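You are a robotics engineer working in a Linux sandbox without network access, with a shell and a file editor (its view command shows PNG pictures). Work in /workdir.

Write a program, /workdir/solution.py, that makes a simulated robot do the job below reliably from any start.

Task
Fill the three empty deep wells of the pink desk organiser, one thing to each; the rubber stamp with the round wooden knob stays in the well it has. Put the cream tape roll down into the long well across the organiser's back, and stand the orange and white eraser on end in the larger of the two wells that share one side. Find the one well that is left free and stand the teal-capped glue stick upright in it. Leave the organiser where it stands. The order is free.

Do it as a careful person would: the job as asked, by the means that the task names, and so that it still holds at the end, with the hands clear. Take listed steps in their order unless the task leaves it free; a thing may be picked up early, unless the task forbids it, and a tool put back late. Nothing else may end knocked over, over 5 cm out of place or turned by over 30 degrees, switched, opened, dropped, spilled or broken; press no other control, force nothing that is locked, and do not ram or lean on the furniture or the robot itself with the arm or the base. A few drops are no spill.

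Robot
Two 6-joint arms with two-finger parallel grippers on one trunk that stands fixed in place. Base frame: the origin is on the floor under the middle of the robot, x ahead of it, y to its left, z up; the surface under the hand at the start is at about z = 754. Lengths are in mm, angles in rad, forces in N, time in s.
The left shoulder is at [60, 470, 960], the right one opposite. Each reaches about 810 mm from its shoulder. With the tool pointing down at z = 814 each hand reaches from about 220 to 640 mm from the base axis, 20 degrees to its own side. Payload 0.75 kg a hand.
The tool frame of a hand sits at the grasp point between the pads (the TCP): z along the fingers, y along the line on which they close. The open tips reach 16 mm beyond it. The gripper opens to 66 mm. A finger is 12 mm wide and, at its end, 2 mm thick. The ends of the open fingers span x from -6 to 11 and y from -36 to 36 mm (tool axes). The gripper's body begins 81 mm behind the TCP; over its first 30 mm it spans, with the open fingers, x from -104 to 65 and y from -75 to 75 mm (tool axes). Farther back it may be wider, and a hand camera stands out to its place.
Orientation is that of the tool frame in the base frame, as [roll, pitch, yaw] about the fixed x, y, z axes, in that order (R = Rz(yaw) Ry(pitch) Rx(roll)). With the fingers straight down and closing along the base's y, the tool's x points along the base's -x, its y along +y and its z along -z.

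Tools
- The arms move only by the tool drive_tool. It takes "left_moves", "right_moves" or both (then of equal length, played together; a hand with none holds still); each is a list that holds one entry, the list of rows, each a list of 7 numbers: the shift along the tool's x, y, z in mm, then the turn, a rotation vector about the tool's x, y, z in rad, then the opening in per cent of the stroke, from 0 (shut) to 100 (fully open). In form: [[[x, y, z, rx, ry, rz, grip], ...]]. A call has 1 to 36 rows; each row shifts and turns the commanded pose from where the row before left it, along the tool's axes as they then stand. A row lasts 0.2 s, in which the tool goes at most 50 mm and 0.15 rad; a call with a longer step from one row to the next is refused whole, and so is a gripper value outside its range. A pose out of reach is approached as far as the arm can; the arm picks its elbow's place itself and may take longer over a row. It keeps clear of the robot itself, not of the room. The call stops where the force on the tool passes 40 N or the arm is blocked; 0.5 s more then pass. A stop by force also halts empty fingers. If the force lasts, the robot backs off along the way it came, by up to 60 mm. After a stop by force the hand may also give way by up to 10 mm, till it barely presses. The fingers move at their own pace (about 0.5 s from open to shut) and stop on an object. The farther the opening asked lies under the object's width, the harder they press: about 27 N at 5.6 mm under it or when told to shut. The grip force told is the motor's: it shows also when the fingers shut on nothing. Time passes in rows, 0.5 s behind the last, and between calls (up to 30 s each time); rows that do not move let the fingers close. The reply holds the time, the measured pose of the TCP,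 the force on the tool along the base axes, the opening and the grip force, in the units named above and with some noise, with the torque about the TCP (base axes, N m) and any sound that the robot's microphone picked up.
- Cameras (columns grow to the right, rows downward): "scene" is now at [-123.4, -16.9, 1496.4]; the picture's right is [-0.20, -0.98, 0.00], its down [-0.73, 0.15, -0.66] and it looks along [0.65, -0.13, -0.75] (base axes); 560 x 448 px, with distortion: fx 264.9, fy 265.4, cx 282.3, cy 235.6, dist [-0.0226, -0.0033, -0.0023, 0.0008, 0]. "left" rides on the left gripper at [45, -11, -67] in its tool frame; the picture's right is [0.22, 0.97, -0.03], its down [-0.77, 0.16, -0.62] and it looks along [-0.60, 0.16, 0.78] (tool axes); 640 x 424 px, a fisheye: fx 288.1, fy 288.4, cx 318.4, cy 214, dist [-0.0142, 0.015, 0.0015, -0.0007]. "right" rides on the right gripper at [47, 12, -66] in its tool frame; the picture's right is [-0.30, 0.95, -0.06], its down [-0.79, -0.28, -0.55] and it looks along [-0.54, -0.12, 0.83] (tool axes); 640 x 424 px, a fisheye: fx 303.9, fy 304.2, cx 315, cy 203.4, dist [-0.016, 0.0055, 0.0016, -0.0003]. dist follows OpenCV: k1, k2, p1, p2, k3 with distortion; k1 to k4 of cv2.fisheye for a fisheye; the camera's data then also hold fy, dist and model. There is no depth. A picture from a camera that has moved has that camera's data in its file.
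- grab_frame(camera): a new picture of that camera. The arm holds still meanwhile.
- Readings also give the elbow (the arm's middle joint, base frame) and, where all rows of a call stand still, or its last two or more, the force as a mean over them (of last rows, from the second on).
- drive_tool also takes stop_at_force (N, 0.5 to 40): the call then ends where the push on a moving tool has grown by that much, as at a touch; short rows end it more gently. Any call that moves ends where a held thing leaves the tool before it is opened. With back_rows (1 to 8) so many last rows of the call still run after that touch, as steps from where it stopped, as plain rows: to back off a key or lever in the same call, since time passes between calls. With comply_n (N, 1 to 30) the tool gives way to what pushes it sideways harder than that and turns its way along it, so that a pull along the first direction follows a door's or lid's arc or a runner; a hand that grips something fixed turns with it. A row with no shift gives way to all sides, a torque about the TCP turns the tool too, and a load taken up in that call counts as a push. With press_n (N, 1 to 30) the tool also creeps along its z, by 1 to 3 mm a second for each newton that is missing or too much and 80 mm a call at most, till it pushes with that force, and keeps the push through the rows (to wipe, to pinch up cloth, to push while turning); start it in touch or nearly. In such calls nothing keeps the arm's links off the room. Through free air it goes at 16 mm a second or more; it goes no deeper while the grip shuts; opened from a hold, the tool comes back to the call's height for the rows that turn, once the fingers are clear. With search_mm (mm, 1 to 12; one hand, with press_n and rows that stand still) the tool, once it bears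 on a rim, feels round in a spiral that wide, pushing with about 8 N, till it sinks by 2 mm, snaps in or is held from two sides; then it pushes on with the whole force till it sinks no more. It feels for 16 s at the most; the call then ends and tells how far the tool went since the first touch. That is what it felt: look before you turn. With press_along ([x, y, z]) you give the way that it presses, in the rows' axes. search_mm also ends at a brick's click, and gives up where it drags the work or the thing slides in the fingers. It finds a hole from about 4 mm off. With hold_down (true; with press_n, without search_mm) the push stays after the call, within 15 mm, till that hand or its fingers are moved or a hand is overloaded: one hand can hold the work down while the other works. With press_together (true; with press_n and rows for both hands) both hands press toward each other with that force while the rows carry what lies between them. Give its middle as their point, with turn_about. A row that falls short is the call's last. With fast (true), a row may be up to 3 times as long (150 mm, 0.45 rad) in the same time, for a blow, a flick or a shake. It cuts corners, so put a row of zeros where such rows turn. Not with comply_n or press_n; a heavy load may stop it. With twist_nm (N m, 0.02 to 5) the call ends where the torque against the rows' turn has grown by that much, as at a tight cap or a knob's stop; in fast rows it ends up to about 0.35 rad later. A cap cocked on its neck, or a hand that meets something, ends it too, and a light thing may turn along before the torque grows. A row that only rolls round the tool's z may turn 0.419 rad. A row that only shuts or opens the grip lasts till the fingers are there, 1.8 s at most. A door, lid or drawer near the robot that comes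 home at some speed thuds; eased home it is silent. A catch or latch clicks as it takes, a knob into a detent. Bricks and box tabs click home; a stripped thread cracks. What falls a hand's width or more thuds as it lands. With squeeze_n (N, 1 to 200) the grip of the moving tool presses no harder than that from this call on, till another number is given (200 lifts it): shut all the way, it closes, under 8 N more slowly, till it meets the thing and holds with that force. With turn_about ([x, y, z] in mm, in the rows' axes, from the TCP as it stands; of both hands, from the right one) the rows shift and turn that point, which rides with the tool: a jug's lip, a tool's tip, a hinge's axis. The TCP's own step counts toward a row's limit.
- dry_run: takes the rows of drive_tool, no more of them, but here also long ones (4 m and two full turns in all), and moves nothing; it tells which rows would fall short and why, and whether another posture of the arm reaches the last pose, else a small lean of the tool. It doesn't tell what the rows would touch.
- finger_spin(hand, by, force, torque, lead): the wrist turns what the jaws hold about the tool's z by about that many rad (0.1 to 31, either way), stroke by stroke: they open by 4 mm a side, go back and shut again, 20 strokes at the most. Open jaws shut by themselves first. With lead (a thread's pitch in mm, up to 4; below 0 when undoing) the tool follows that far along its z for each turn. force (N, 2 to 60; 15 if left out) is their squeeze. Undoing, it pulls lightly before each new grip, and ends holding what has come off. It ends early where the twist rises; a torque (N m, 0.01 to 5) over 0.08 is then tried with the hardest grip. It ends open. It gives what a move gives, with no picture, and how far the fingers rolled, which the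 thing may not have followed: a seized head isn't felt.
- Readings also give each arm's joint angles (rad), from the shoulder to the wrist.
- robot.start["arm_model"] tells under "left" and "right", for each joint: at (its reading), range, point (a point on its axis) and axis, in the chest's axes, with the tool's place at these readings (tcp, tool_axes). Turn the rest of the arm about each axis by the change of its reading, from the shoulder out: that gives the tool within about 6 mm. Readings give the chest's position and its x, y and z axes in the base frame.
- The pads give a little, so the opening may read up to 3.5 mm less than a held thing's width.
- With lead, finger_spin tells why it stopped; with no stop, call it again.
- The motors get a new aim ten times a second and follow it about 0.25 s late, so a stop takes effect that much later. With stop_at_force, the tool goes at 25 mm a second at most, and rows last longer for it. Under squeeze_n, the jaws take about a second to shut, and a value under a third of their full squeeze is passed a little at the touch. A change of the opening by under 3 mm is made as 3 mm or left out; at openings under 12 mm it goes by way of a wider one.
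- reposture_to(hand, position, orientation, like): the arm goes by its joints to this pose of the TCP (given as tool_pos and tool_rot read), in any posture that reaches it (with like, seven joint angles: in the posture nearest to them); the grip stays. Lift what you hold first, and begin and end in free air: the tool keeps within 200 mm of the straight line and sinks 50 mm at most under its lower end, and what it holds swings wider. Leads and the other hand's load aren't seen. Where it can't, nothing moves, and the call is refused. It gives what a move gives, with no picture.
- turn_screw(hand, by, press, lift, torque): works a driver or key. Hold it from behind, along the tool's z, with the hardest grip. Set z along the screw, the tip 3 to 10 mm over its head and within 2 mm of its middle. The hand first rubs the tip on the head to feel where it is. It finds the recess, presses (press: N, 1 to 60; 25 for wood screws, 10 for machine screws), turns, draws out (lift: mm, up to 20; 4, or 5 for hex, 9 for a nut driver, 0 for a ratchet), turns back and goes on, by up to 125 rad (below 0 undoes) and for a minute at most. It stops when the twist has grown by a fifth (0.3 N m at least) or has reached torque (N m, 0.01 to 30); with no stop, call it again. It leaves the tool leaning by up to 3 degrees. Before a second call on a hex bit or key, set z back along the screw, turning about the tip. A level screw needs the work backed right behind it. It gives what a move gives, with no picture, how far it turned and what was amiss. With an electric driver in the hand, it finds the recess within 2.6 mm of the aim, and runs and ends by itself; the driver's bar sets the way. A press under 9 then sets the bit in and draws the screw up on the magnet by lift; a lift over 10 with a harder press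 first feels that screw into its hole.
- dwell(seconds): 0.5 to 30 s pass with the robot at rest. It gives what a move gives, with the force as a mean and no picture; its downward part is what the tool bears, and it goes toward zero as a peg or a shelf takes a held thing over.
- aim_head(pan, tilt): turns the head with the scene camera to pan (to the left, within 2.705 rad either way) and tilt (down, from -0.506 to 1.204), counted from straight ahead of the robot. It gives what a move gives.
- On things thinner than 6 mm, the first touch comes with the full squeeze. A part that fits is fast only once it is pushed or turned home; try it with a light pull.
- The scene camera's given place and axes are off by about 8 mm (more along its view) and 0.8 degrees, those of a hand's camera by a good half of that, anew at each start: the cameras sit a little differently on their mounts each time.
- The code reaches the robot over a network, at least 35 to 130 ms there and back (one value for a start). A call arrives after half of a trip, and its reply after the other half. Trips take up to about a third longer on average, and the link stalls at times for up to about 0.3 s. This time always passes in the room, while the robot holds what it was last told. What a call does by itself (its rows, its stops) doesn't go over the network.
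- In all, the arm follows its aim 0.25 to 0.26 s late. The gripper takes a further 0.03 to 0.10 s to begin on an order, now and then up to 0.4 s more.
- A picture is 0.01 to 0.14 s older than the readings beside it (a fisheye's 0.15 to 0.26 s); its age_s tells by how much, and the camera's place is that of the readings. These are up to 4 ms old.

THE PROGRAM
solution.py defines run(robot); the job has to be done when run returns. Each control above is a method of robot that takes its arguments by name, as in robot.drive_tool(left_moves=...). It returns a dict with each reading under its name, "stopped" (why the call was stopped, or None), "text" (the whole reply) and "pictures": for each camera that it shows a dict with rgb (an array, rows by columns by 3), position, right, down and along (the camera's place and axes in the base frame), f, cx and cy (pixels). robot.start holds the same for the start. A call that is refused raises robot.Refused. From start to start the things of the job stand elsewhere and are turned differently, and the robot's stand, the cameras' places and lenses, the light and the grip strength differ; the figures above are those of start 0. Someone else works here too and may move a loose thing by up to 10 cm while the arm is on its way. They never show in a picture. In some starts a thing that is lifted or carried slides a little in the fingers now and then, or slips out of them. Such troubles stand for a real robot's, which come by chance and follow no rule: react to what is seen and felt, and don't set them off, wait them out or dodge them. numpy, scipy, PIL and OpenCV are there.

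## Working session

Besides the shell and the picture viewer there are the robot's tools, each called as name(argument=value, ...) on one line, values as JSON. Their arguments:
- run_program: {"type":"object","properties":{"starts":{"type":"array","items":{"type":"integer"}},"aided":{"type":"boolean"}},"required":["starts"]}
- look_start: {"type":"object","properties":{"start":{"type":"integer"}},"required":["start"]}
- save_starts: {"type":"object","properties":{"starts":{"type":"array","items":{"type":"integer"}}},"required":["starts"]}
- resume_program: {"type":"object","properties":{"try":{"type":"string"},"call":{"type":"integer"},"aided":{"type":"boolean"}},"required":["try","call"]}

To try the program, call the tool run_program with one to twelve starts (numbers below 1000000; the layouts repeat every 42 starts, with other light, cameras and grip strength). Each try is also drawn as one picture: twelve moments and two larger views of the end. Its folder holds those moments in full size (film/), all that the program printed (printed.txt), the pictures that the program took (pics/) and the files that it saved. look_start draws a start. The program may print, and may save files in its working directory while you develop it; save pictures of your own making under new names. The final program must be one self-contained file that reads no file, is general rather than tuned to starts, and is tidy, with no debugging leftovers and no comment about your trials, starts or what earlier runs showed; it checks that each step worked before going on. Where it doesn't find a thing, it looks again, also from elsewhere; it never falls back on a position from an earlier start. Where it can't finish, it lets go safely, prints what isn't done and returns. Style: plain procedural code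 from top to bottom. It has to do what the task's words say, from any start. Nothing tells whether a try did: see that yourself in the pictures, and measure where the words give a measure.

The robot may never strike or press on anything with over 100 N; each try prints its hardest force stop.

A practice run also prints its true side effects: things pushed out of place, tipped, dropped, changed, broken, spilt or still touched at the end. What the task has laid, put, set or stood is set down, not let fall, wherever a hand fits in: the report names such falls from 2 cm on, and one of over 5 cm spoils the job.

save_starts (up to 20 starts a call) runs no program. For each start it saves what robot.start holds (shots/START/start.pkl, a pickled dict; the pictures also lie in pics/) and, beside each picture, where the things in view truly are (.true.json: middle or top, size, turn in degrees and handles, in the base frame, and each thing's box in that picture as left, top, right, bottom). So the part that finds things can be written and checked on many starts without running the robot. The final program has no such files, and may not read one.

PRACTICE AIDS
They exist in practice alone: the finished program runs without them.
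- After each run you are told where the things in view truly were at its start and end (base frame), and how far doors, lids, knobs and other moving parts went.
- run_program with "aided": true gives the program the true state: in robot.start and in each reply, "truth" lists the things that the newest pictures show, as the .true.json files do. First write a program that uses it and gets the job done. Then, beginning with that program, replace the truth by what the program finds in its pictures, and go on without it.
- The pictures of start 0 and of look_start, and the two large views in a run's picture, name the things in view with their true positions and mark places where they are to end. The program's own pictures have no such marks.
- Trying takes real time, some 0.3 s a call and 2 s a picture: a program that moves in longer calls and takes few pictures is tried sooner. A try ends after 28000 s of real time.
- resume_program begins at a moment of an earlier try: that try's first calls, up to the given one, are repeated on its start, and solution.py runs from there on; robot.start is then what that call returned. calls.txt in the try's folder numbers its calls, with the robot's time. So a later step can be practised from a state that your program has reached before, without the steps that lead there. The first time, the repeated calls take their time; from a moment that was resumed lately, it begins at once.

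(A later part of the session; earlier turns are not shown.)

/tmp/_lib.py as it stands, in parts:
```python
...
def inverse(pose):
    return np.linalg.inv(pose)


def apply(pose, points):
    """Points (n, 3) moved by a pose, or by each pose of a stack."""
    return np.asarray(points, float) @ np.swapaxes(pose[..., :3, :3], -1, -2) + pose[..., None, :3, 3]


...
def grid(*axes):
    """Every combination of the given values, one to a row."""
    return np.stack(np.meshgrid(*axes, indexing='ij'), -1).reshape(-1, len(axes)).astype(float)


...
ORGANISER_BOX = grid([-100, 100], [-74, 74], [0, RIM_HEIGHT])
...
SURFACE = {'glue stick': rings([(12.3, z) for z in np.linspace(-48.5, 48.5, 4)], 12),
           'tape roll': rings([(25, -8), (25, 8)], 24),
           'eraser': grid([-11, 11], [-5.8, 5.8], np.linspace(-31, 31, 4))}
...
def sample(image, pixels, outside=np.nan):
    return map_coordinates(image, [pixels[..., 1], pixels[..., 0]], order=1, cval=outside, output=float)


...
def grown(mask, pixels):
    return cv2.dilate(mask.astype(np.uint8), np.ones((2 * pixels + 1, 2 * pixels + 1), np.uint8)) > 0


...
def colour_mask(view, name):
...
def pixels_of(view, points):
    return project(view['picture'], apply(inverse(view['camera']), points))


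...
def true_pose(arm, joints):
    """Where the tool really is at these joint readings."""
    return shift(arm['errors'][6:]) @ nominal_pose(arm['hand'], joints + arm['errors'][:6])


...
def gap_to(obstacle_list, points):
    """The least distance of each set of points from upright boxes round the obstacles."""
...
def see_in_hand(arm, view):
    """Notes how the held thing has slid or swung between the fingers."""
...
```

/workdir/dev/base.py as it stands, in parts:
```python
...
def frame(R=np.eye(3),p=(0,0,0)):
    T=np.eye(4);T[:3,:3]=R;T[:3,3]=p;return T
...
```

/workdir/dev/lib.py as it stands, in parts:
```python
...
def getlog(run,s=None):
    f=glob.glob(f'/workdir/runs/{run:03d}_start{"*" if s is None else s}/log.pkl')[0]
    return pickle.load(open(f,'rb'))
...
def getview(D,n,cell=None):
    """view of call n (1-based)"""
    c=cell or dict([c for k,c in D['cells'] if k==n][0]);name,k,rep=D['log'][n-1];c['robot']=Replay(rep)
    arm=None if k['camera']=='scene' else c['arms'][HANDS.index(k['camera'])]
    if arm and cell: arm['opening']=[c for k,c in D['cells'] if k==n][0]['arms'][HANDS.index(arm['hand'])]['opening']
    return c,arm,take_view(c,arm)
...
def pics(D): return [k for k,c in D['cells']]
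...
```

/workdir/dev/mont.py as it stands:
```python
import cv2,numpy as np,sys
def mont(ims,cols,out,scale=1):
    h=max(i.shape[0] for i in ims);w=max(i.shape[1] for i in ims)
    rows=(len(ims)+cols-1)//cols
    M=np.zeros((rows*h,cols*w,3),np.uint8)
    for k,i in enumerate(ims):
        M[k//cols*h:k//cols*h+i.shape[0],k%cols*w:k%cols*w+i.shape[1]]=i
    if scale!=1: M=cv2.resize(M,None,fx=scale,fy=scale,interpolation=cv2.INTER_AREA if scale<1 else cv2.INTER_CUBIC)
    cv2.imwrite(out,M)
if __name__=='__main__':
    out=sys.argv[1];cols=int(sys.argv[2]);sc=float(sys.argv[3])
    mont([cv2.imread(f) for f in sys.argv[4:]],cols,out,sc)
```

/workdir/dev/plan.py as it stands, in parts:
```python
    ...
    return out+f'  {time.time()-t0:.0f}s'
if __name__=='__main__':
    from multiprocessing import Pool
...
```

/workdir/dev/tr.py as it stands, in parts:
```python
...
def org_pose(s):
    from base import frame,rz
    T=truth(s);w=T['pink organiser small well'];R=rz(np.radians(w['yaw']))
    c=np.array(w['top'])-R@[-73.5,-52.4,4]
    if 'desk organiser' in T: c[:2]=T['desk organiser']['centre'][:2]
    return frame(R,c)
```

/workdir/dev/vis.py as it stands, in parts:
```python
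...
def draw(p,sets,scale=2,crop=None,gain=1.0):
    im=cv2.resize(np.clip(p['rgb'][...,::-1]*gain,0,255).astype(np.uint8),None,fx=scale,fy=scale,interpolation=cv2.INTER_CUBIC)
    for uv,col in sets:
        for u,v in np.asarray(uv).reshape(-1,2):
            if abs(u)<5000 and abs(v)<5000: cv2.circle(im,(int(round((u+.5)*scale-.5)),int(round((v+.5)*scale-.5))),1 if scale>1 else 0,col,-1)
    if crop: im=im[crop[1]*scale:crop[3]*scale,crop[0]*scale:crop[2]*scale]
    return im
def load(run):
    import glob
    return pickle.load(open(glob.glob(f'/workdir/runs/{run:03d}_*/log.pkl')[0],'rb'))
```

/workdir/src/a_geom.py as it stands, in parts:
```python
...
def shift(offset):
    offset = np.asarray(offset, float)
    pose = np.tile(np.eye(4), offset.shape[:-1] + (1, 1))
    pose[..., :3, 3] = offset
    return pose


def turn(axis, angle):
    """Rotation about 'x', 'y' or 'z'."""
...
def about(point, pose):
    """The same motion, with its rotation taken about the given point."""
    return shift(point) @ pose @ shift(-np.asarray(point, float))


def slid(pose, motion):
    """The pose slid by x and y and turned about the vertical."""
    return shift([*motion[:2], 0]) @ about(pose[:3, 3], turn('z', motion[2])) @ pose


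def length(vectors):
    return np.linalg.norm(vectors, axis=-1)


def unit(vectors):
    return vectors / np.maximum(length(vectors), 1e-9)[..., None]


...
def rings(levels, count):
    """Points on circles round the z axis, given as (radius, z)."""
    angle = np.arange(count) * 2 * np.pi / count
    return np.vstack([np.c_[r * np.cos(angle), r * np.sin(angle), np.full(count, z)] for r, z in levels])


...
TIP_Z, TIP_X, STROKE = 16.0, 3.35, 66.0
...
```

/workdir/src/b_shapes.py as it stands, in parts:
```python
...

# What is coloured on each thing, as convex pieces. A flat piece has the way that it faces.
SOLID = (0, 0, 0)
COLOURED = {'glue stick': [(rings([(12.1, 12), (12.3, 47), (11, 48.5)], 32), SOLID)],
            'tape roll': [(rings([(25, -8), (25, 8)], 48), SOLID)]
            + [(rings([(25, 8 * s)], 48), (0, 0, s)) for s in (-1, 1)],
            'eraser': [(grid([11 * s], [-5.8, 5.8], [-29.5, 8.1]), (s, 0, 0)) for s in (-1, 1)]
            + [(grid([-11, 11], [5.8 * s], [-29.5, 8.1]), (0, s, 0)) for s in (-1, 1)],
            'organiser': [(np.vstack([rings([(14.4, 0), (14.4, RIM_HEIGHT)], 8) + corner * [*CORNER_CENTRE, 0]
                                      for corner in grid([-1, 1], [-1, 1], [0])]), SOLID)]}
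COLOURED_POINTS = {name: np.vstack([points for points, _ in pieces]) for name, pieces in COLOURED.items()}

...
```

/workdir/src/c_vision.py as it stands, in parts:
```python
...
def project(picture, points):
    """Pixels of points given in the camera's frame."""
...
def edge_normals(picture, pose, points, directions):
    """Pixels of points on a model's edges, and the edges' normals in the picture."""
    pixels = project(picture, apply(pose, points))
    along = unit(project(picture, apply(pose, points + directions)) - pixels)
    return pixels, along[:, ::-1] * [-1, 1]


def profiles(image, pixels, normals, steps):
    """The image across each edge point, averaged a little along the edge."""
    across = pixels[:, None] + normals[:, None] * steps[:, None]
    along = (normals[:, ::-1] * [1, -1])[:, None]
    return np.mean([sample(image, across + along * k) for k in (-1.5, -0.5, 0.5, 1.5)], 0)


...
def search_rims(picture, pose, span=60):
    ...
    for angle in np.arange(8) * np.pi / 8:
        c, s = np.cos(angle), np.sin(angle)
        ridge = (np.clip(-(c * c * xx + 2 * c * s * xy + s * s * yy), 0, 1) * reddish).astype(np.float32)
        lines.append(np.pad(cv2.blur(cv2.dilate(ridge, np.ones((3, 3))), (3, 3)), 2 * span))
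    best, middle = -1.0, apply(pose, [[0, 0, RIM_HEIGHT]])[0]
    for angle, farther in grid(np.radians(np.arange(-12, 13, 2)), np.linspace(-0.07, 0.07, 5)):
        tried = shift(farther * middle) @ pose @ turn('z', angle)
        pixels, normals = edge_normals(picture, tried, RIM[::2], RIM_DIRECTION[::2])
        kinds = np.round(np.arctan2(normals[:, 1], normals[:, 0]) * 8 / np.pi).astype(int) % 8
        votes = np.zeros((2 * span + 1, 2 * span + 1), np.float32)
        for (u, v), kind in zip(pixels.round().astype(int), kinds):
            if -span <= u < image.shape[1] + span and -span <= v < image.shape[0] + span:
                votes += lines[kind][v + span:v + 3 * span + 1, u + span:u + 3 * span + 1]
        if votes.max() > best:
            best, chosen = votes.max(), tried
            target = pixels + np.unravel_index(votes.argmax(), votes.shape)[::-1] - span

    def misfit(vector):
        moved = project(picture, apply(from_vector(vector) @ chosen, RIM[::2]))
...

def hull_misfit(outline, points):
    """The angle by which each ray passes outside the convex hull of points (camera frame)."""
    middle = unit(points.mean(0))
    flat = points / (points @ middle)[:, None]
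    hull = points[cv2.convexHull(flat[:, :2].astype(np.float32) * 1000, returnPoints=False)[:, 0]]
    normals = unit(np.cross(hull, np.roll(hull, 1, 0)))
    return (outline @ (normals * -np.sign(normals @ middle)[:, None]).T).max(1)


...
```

View /tmp/m.png

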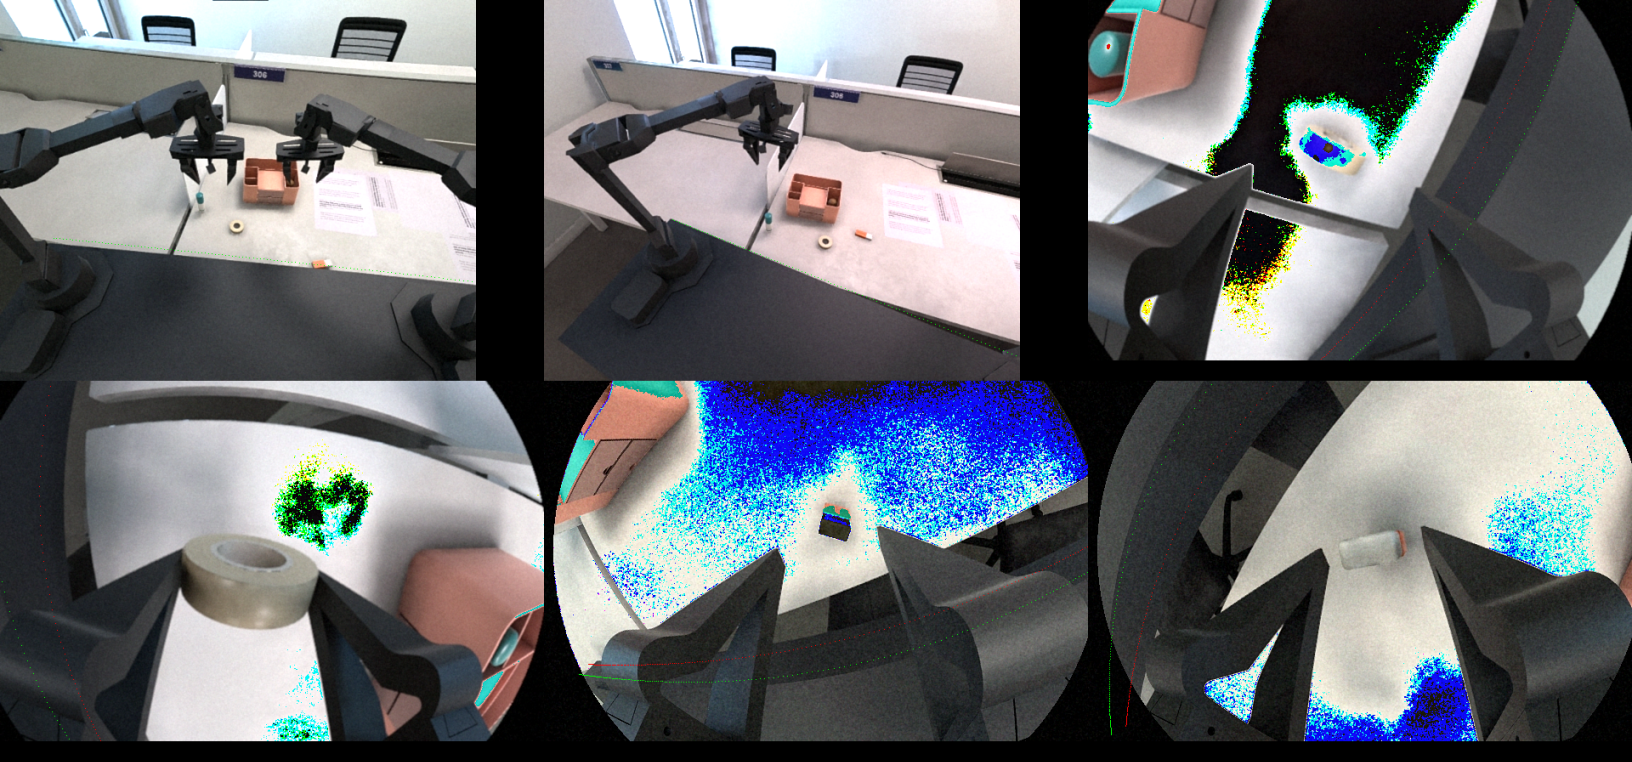

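```bash
cd /workdir/dev && sed -i "s/p\['rgb'\]\[...,::-1\]\*gain/p['rgb'][...,::-1]*float(gain)/" vis.py && python3 -c "
from lib import *
X=np.arange(150,230,1.);Z=np.arange(740,860,1.);Y=np.arange(-350,350,10.)
G=grid(X,Y,Z);ims=[]
for r,s in ((10,1),(10,0),(11,0),(11,12),(11,29)):
  D=getlog(r,s);S=0;N=0
  for n in pics(D)[9:]:
    c,arm,v=getview(D,n)
    if arm is None or arm['doubt']: continue
    g=gaussian_filter(np.log(v['picture']['rgb'].mean(2)+10),1.2);m=np.minimum(np.hypot(*np.gradient(g)),.06)
    rr,cc=np.indices(m.shape);m[v['robot']|(np.hypot(rr-212,cc-320)>310)]=np.nan
    e=sample(m,pixels_of(v,G)).reshape(len(X),len(Y),len(Z));S=S+np.nansum(e,1);N=N+np.isfinite(e).sum(1)
  A=S/N;i,j=np.unravel_index(A[:,50:].argmax(),A[:,50:].shape);print(s,X[i],Z[j+50],'desk est',c['desk'].round(1),'true',org_pose(s)[2,3],'org dx',(c['organiser']-org_pose(s))[0,3].round(1))
  ims.append(cv2.applyColorMap(cv2.normalize(A.T[::-1],None,0,255,32,cv2.CV_8U),2))
mont(ims,5,'/tmp/m.png',3)
"
```

```text
1 182.0 835.0 desk est 754.7 true 756.0 org dx 2.6
0 174.0 838.0 desk est 753.9 true 754.0 org dx 1.6
0 176.0 837.0 desk est 753.1 true 754.0 org dx 2.9
12 180.0 835.0 desk est 740.3 true 743.0 org dx -1.0
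29 183.0 837.0 desk est 744.2 true 745.0 org dx 5.1
```

View /tmp/m.png

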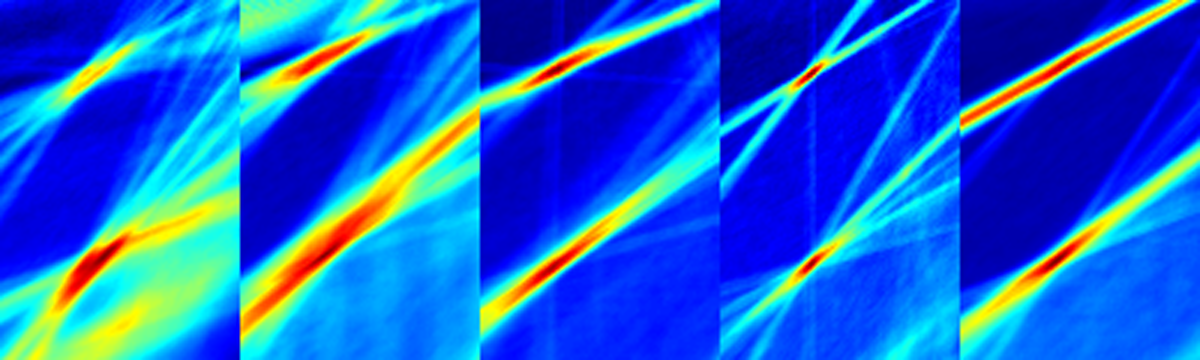

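```bash
cd /workdir/dev && cat > hand.py <<'EOF'
from lib import *
import os
def collect(runs):
    V=[]
    for f in sorted(sum([glob.glob(f'/workdir/runs/{r:03d}_*/log.pkl') for r in runs],[])):
        D=pickle.load(open(f,'rb'))
        for n,c in D['cells']:
            if any(a['holds'] for a in c['arms']):
                c,arm,v=getview(D,n)
                if arm and arm['holds']:
                    P=inverse(c['organiser'])@true_pose(arm,arm['joints'])@arm['held at']
                    if gap_to([ORGANISER_BOX],apply(P,SURFACE[arm['holds']]))>0: V.append((f.split('/')[-2][1:].replace('_start',':')+f' {n}',arm,v))
    return V
if __name__=='__main__':
    V=collect([10,11]);pickle.dump(V,open('/tmp/hand.pkl','wb'));R=[]
    for tag,arm,v in V:
        see_in_hand(arm,v);R.append(arm.get('seen at',(0,1))[1])
    ims=[]
    for i in np.argsort(R)[::-1][:12]:
        tag,arm,v=V[i];m=colour_mask({**v,'organiser':~v['hidden']},arm['holds']);e=np.argwhere(grown(m,1)&~m)[::3,::-1]
        im=draw(v['picture'],[(e,(0,255,0))],1,(170,60,470,340),1.5).copy();cv2.putText(im,tag+' %.2f'%R[i],(5,20),0,.6,(0,255,255),2);ims.append(im)
    mont(ims,6,'/tmp/m.png',.9)
EOF
python3 hand.py
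```

```text
(no output)
```

View /tmp/m.png

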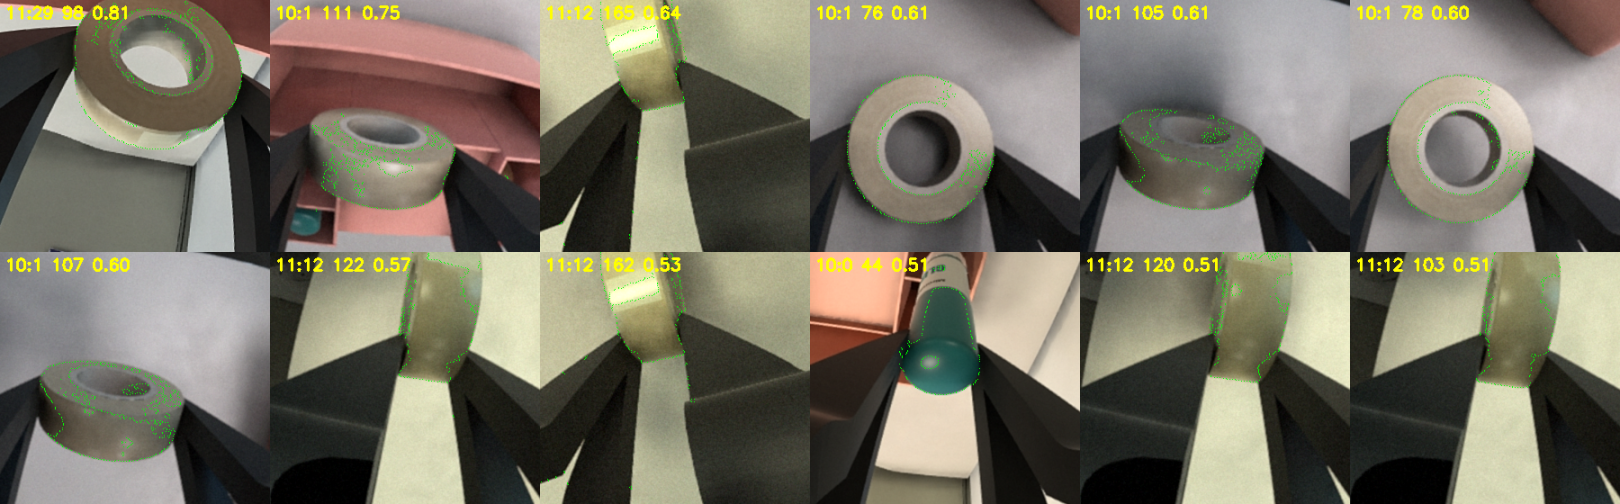

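```bash
cd /workdir && python3 - <<'EOF'
s=open('src/a_geom.py').read()
s=s.replace("return shift([*motion[:2], 0]) @ about(pose[:3, 3], turn('z', motion[2])) @ pose","return shift(motion[..., :3] * [1, 1, 0]) @ about(pose[:3, 3], turn('z', motion[..., 2])) @ pose")
open('src/a_geom.py','w').write(s)
s=open('src/b_shapes.py').read()
s=s.replace("""COLOURED_POINTS = {""","""PLAIN = {'glue stick': [(rings([(11.8, -48.5), (11.8, 12)], 32), SOLID)],
         'tape roll': [(rings([(12, 8 * s)], 24), (0, 0, s)) for s in (-1, 1)],
         'eraser': [(grid([-10.6, 10.6], [-5.4, 5.4], [8.1, 31]), SOLID),
                    (grid([-10.6, 10.6], [-5.4, 5.4], [31]), (0, 0, 1))]}
COLOURED_POINTS = {""")
s=s.replace("# What is coloured on each thing, as convex pieces.","# What is coloured and what is plain on each thing, as convex pieces.")
open('src/b_shapes.py','w').write(s)
s=open('src/c_vision.py').read()
s+='''def edge_points(name, pose):
    """Points on the thing's visible edges at a pose in the camera frame, and the edges' directions."""
    eye, points, directions = -pose[:3, 3] @ pose[:3, :3], [], []
    for corners, faces in COLOURED[name] + PLAIN[name]:
        if (eye - corners[0]) @ faces >= 0:
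            hull = corners[hull_order(apply(pose, corners))]
            for first, last in zip(hull, np.roll(hull, 1, 0)):
                count = int(length(last - first) / 3) + 1
                points.append(np.linspace(first, last, 2 * count + 1)[1::2])
                directions.append(np.tile(unit(last - first), (count, 1)))
    return np.vstack(points), np.vstack(directions)


def edge_images(picture):
    """How clear an edge each pixel is, from 0 to 1, for eight directions across the edge."""
    logs = np.log(picture['rgb'].astype(np.float32) + 30)
    du, dv = [gaussian_filter(logs, (1.3, 1.3, 0), order=order) for order in ((0, 1, 0), (1, 0, 0))]
    slopes = np.array([length(np.cos(angle) * du + np.sin(angle) * dv) for angle in np.arange(8) * np.pi / 8])
    slopes = np.maximum(slopes - 0.7 * gaussian_filter(slopes, (0, 4, 4)), 0) / (2.5 * np.median(slopes))
    return slopes ** 2 / (slopes ** 2 + 1)


def track(view, name, pose_at, spread):
    """Finds the numbers of pose_at, near 0 within their spread, that put the thing's edges on the picture's.

    pose_at gives poses in the camera frame. Also gives how clear the edges are there, from 0 to 1.
    """
    picture, edges = view['picture'], edge_images(view['picture'])
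    chance, best = np.random.default_rng(0), np.zeros((1, len(spread)))
    for count, scale, reach in ((4000, 1.0, 9), (1500, 0.2, 5), (1000, 0.08, 3), (600, 0.04, 1), (600, 0.02, 1)):
        points, directions = edge_points(name, pose_at(best[0]))
        pixels, normals = edge_normals(picture, pose_at(best[0]), points, directions)
        in_view = sample(view['robot'].astype(float), pixels, 1.0) == 0
        if in_view.sum() < 10:
            return best[0], 0.0
        images = np.array([cv2.blur(cv2.dilate(image, np.ones((reach, reach))), (3, 3)) for image in edges])
        images[:, view['robot']] = images[:, [0, -1]] = images[..., [0, -1]] = 0.4
        tried = np.vstack([best, best[chance.integers(len(best), size=count)]
                           + chance.normal(0, spread, (count, len(spread))) * chance.uniform(0, scale, (count, 1))])
        pixels = project(picture, apply(pose_at(tried), points[in_view]))
        u, v = np.clip(pixels, 0, np.array(edges.shape[:0:-1]) - 1).round().astype(int).T
        scores = images[direction_kinds(normals[in_view])[:, None], v, u].mean(0)
        order = np.argsort(0.06 * np.sqrt(length(tried / spread)) - scores)
        best = tried[order[:20]]
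    return best[0], scores[order[0]]


'''
s=s.replace("""    middle = unit(points.mean(0))
    flat = points / (points @ middle)[:, None]
    hull = points[cv2.convexHull(flat[:, :2].astype(np.float32) * 1000, returnPoints=False)[:, 0]]
    normals = unit(np.cross(hull, np.roll(hull, 1, 0)))
    return (outline @ (normals * -np.sign(normals @ middle)[:, None]).T).max(1)""","""    hull = points[hull_order(points)]
    normals = unit(np.cross(hull, np.roll(hull, 1, 0)))
    return (outline @ (normals * -np.sign(normals @ points.mean(0))[:, None]).T).max(1)""")
s=s.replace('''def hull_misfit(''','''def hull_order(points):
    """The numbers of those points (camera frame) that make up their outline."""
    flat = points / (points @ unit(points.mean(0)))[:, None]
    return cv2.convexHull(flat[:, :2].astype(np.float32) * 1000, returnPoints=False)[:, 0]


def hull_misfit(''')
s=s.replace("""        kinds = np.round(np.arctan2(normals[:, 1], normals[:, 0]) * 8 / np.pi).astype(int) % 8
""","").replace("zip(pixels.round().astype(int), kinds)","zip(pixels.round().astype(int), direction_kinds(normals))")
s=s.replace('''def profiles(''','''def direction_kinds(normals):
    """Which of eight directions, over half a turn, each normal is nearest to."""
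    return np.round(np.arctan2(normals[:, 1], normals[:, 0]) * 8 / np.pi).astype(int) % 8


def profiles(''')
open('src/c_vision.py','w').write(s)
EOF
cd dev; cat > hand2.py <<'EOF'
from lib import *
V=pickle.load(open('/tmp/hand.pkl','rb'));rng=np.random.default_rng(1);ims=[];R=[]
def slipped(n): return shift(n[...,:3])@about([TIP_X,0,TIP_Z],turn('y',n[...,3]))
for tag,arm,v in V:
    name=arm['holds'];C=inverse(arm['mount']);t=time.time()
    n,sc=track(v,name,lambda n:C@slipped(n)@arm['held at'],np.array([8,2,8,.35]));t=time.time()-t
    P=slipped(n)@arm['held at']
    H=slipped(rng.normal(0,[4,0,4,.17]))@arm['held at']
    n2,sc2=track(v,name,lambda n:C@slipped(n)@H,np.array([8,2,8,.35]))
    e=length(apply(slipped(n2)@H,SURFACE[name])-apply(P,SURFACE[name])).max()
    R.append((name[0],round(sc,2),length(apply(arm['held at'],SURFACE[name])-apply(P,SURFACE[name])).max().round(1),e.round(1)))
    im=draw(v['picture'],[(project(v['picture'],apply(C@P,edge_points(name,C@P)[0])),(0,255,0))],2,(190,30,450,310),1.3).copy();cv2.putText(im,tag+' %.2f'%sc,(5,30),0,1,(0,255,255),2);ims.append(im)
for k in 'gte':
    A=np.array([r[1:] for r in R if r[0]==k]);print(k,'score',A[:,0],'\n dev',A[:,1],'\n rec',A[:,2])
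print(t)
o=np.argsort([r[1]-.03*r[2]-.03*r[3] for r in R])
mont([ims[i] for i in o[:12]],6,'/tmp/m.png',.5)
EOF
python3 hand2.py
```

```text
g score [0.6  0.67 0.78 0.62 0.51 0.78 0.66 0.7  0.75 0.62 0.66 0.71 0.55 0.58 0.67 0.77 0.75 0.73] 
 dev [2.2 0.6 0.4 1.1 2.7 1.7 2.8 1.1 0.5 5.1 3.3 2.8 2.2 1.3 1.3 3.2 3.3 1.5] 
 rec [22.7  2.6  1.2  0.5  1.   1.6  0.6  1.9  9.3  2.2 11.7  3.1  1.7  0.9  0.5 26.   0.5  6.7]
t score [0.77 0.81 0.8  0.63 0.79 0.77 0.62 0.79 0.79 0.6  0.78 0.78 0.8  0.64 0.8  0.5  0.67 0.67 0.77 0.79 0.83 0.77 0.81 0.83 0.66 0.54 0.72 0.43 0.5  0.68 0.5  0.67 0.62 0.45 0.52 0.7  0.67 0.77 0.62
 0.66 0.66] 
 dev [0.7 0.8 0.9 0.1 0.1 0.  0.2 0.4 0.4 0.  0.  0.  0.2 0.2 0.3 1.  1.  1.3 0.7 0.8 0.  1.5 0.1 1.  1.2 1.6 5.9 0.4 0.3 2.  0.7 1.4 2.3 0.8 0.8 0.6 0.9 0.7 1.  1.1 0.3] 
 rec [ 0.1  1.8  5.5  0.5  0.9  1.2  0.5  0.5  0.3  1.   0.6  0.5  0.5  1.1  1.4  0.3  1.   0.6  0.3  3.1  4.6 10.2  3.1  5.1  1.1  3.9  1.8  0.6  0.5  3.2  4.   2.3 14.4  5.8  4.2  1.4  0.4  1.1  0.9
  0.5  0.3]
e score [0.65 0.65 0.7  0.69 0.65 0.62 0.86 0.84 0.92 0.87 0.83 0.8  0.82 0.87 0.74] 
 dev [0.9 1.6 1.4 4.5 1.7 3.9 0.6 0.9 0.8 0.1 0.1 0.4 0.8 0.8 1.2] 
 rec [2.1 1.1 3.2 0.7 2.2 5.6 1.1 0.7 0.1 1.1 0.6 1.4 1.  1.  0.5]
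0.27133631706237793
```

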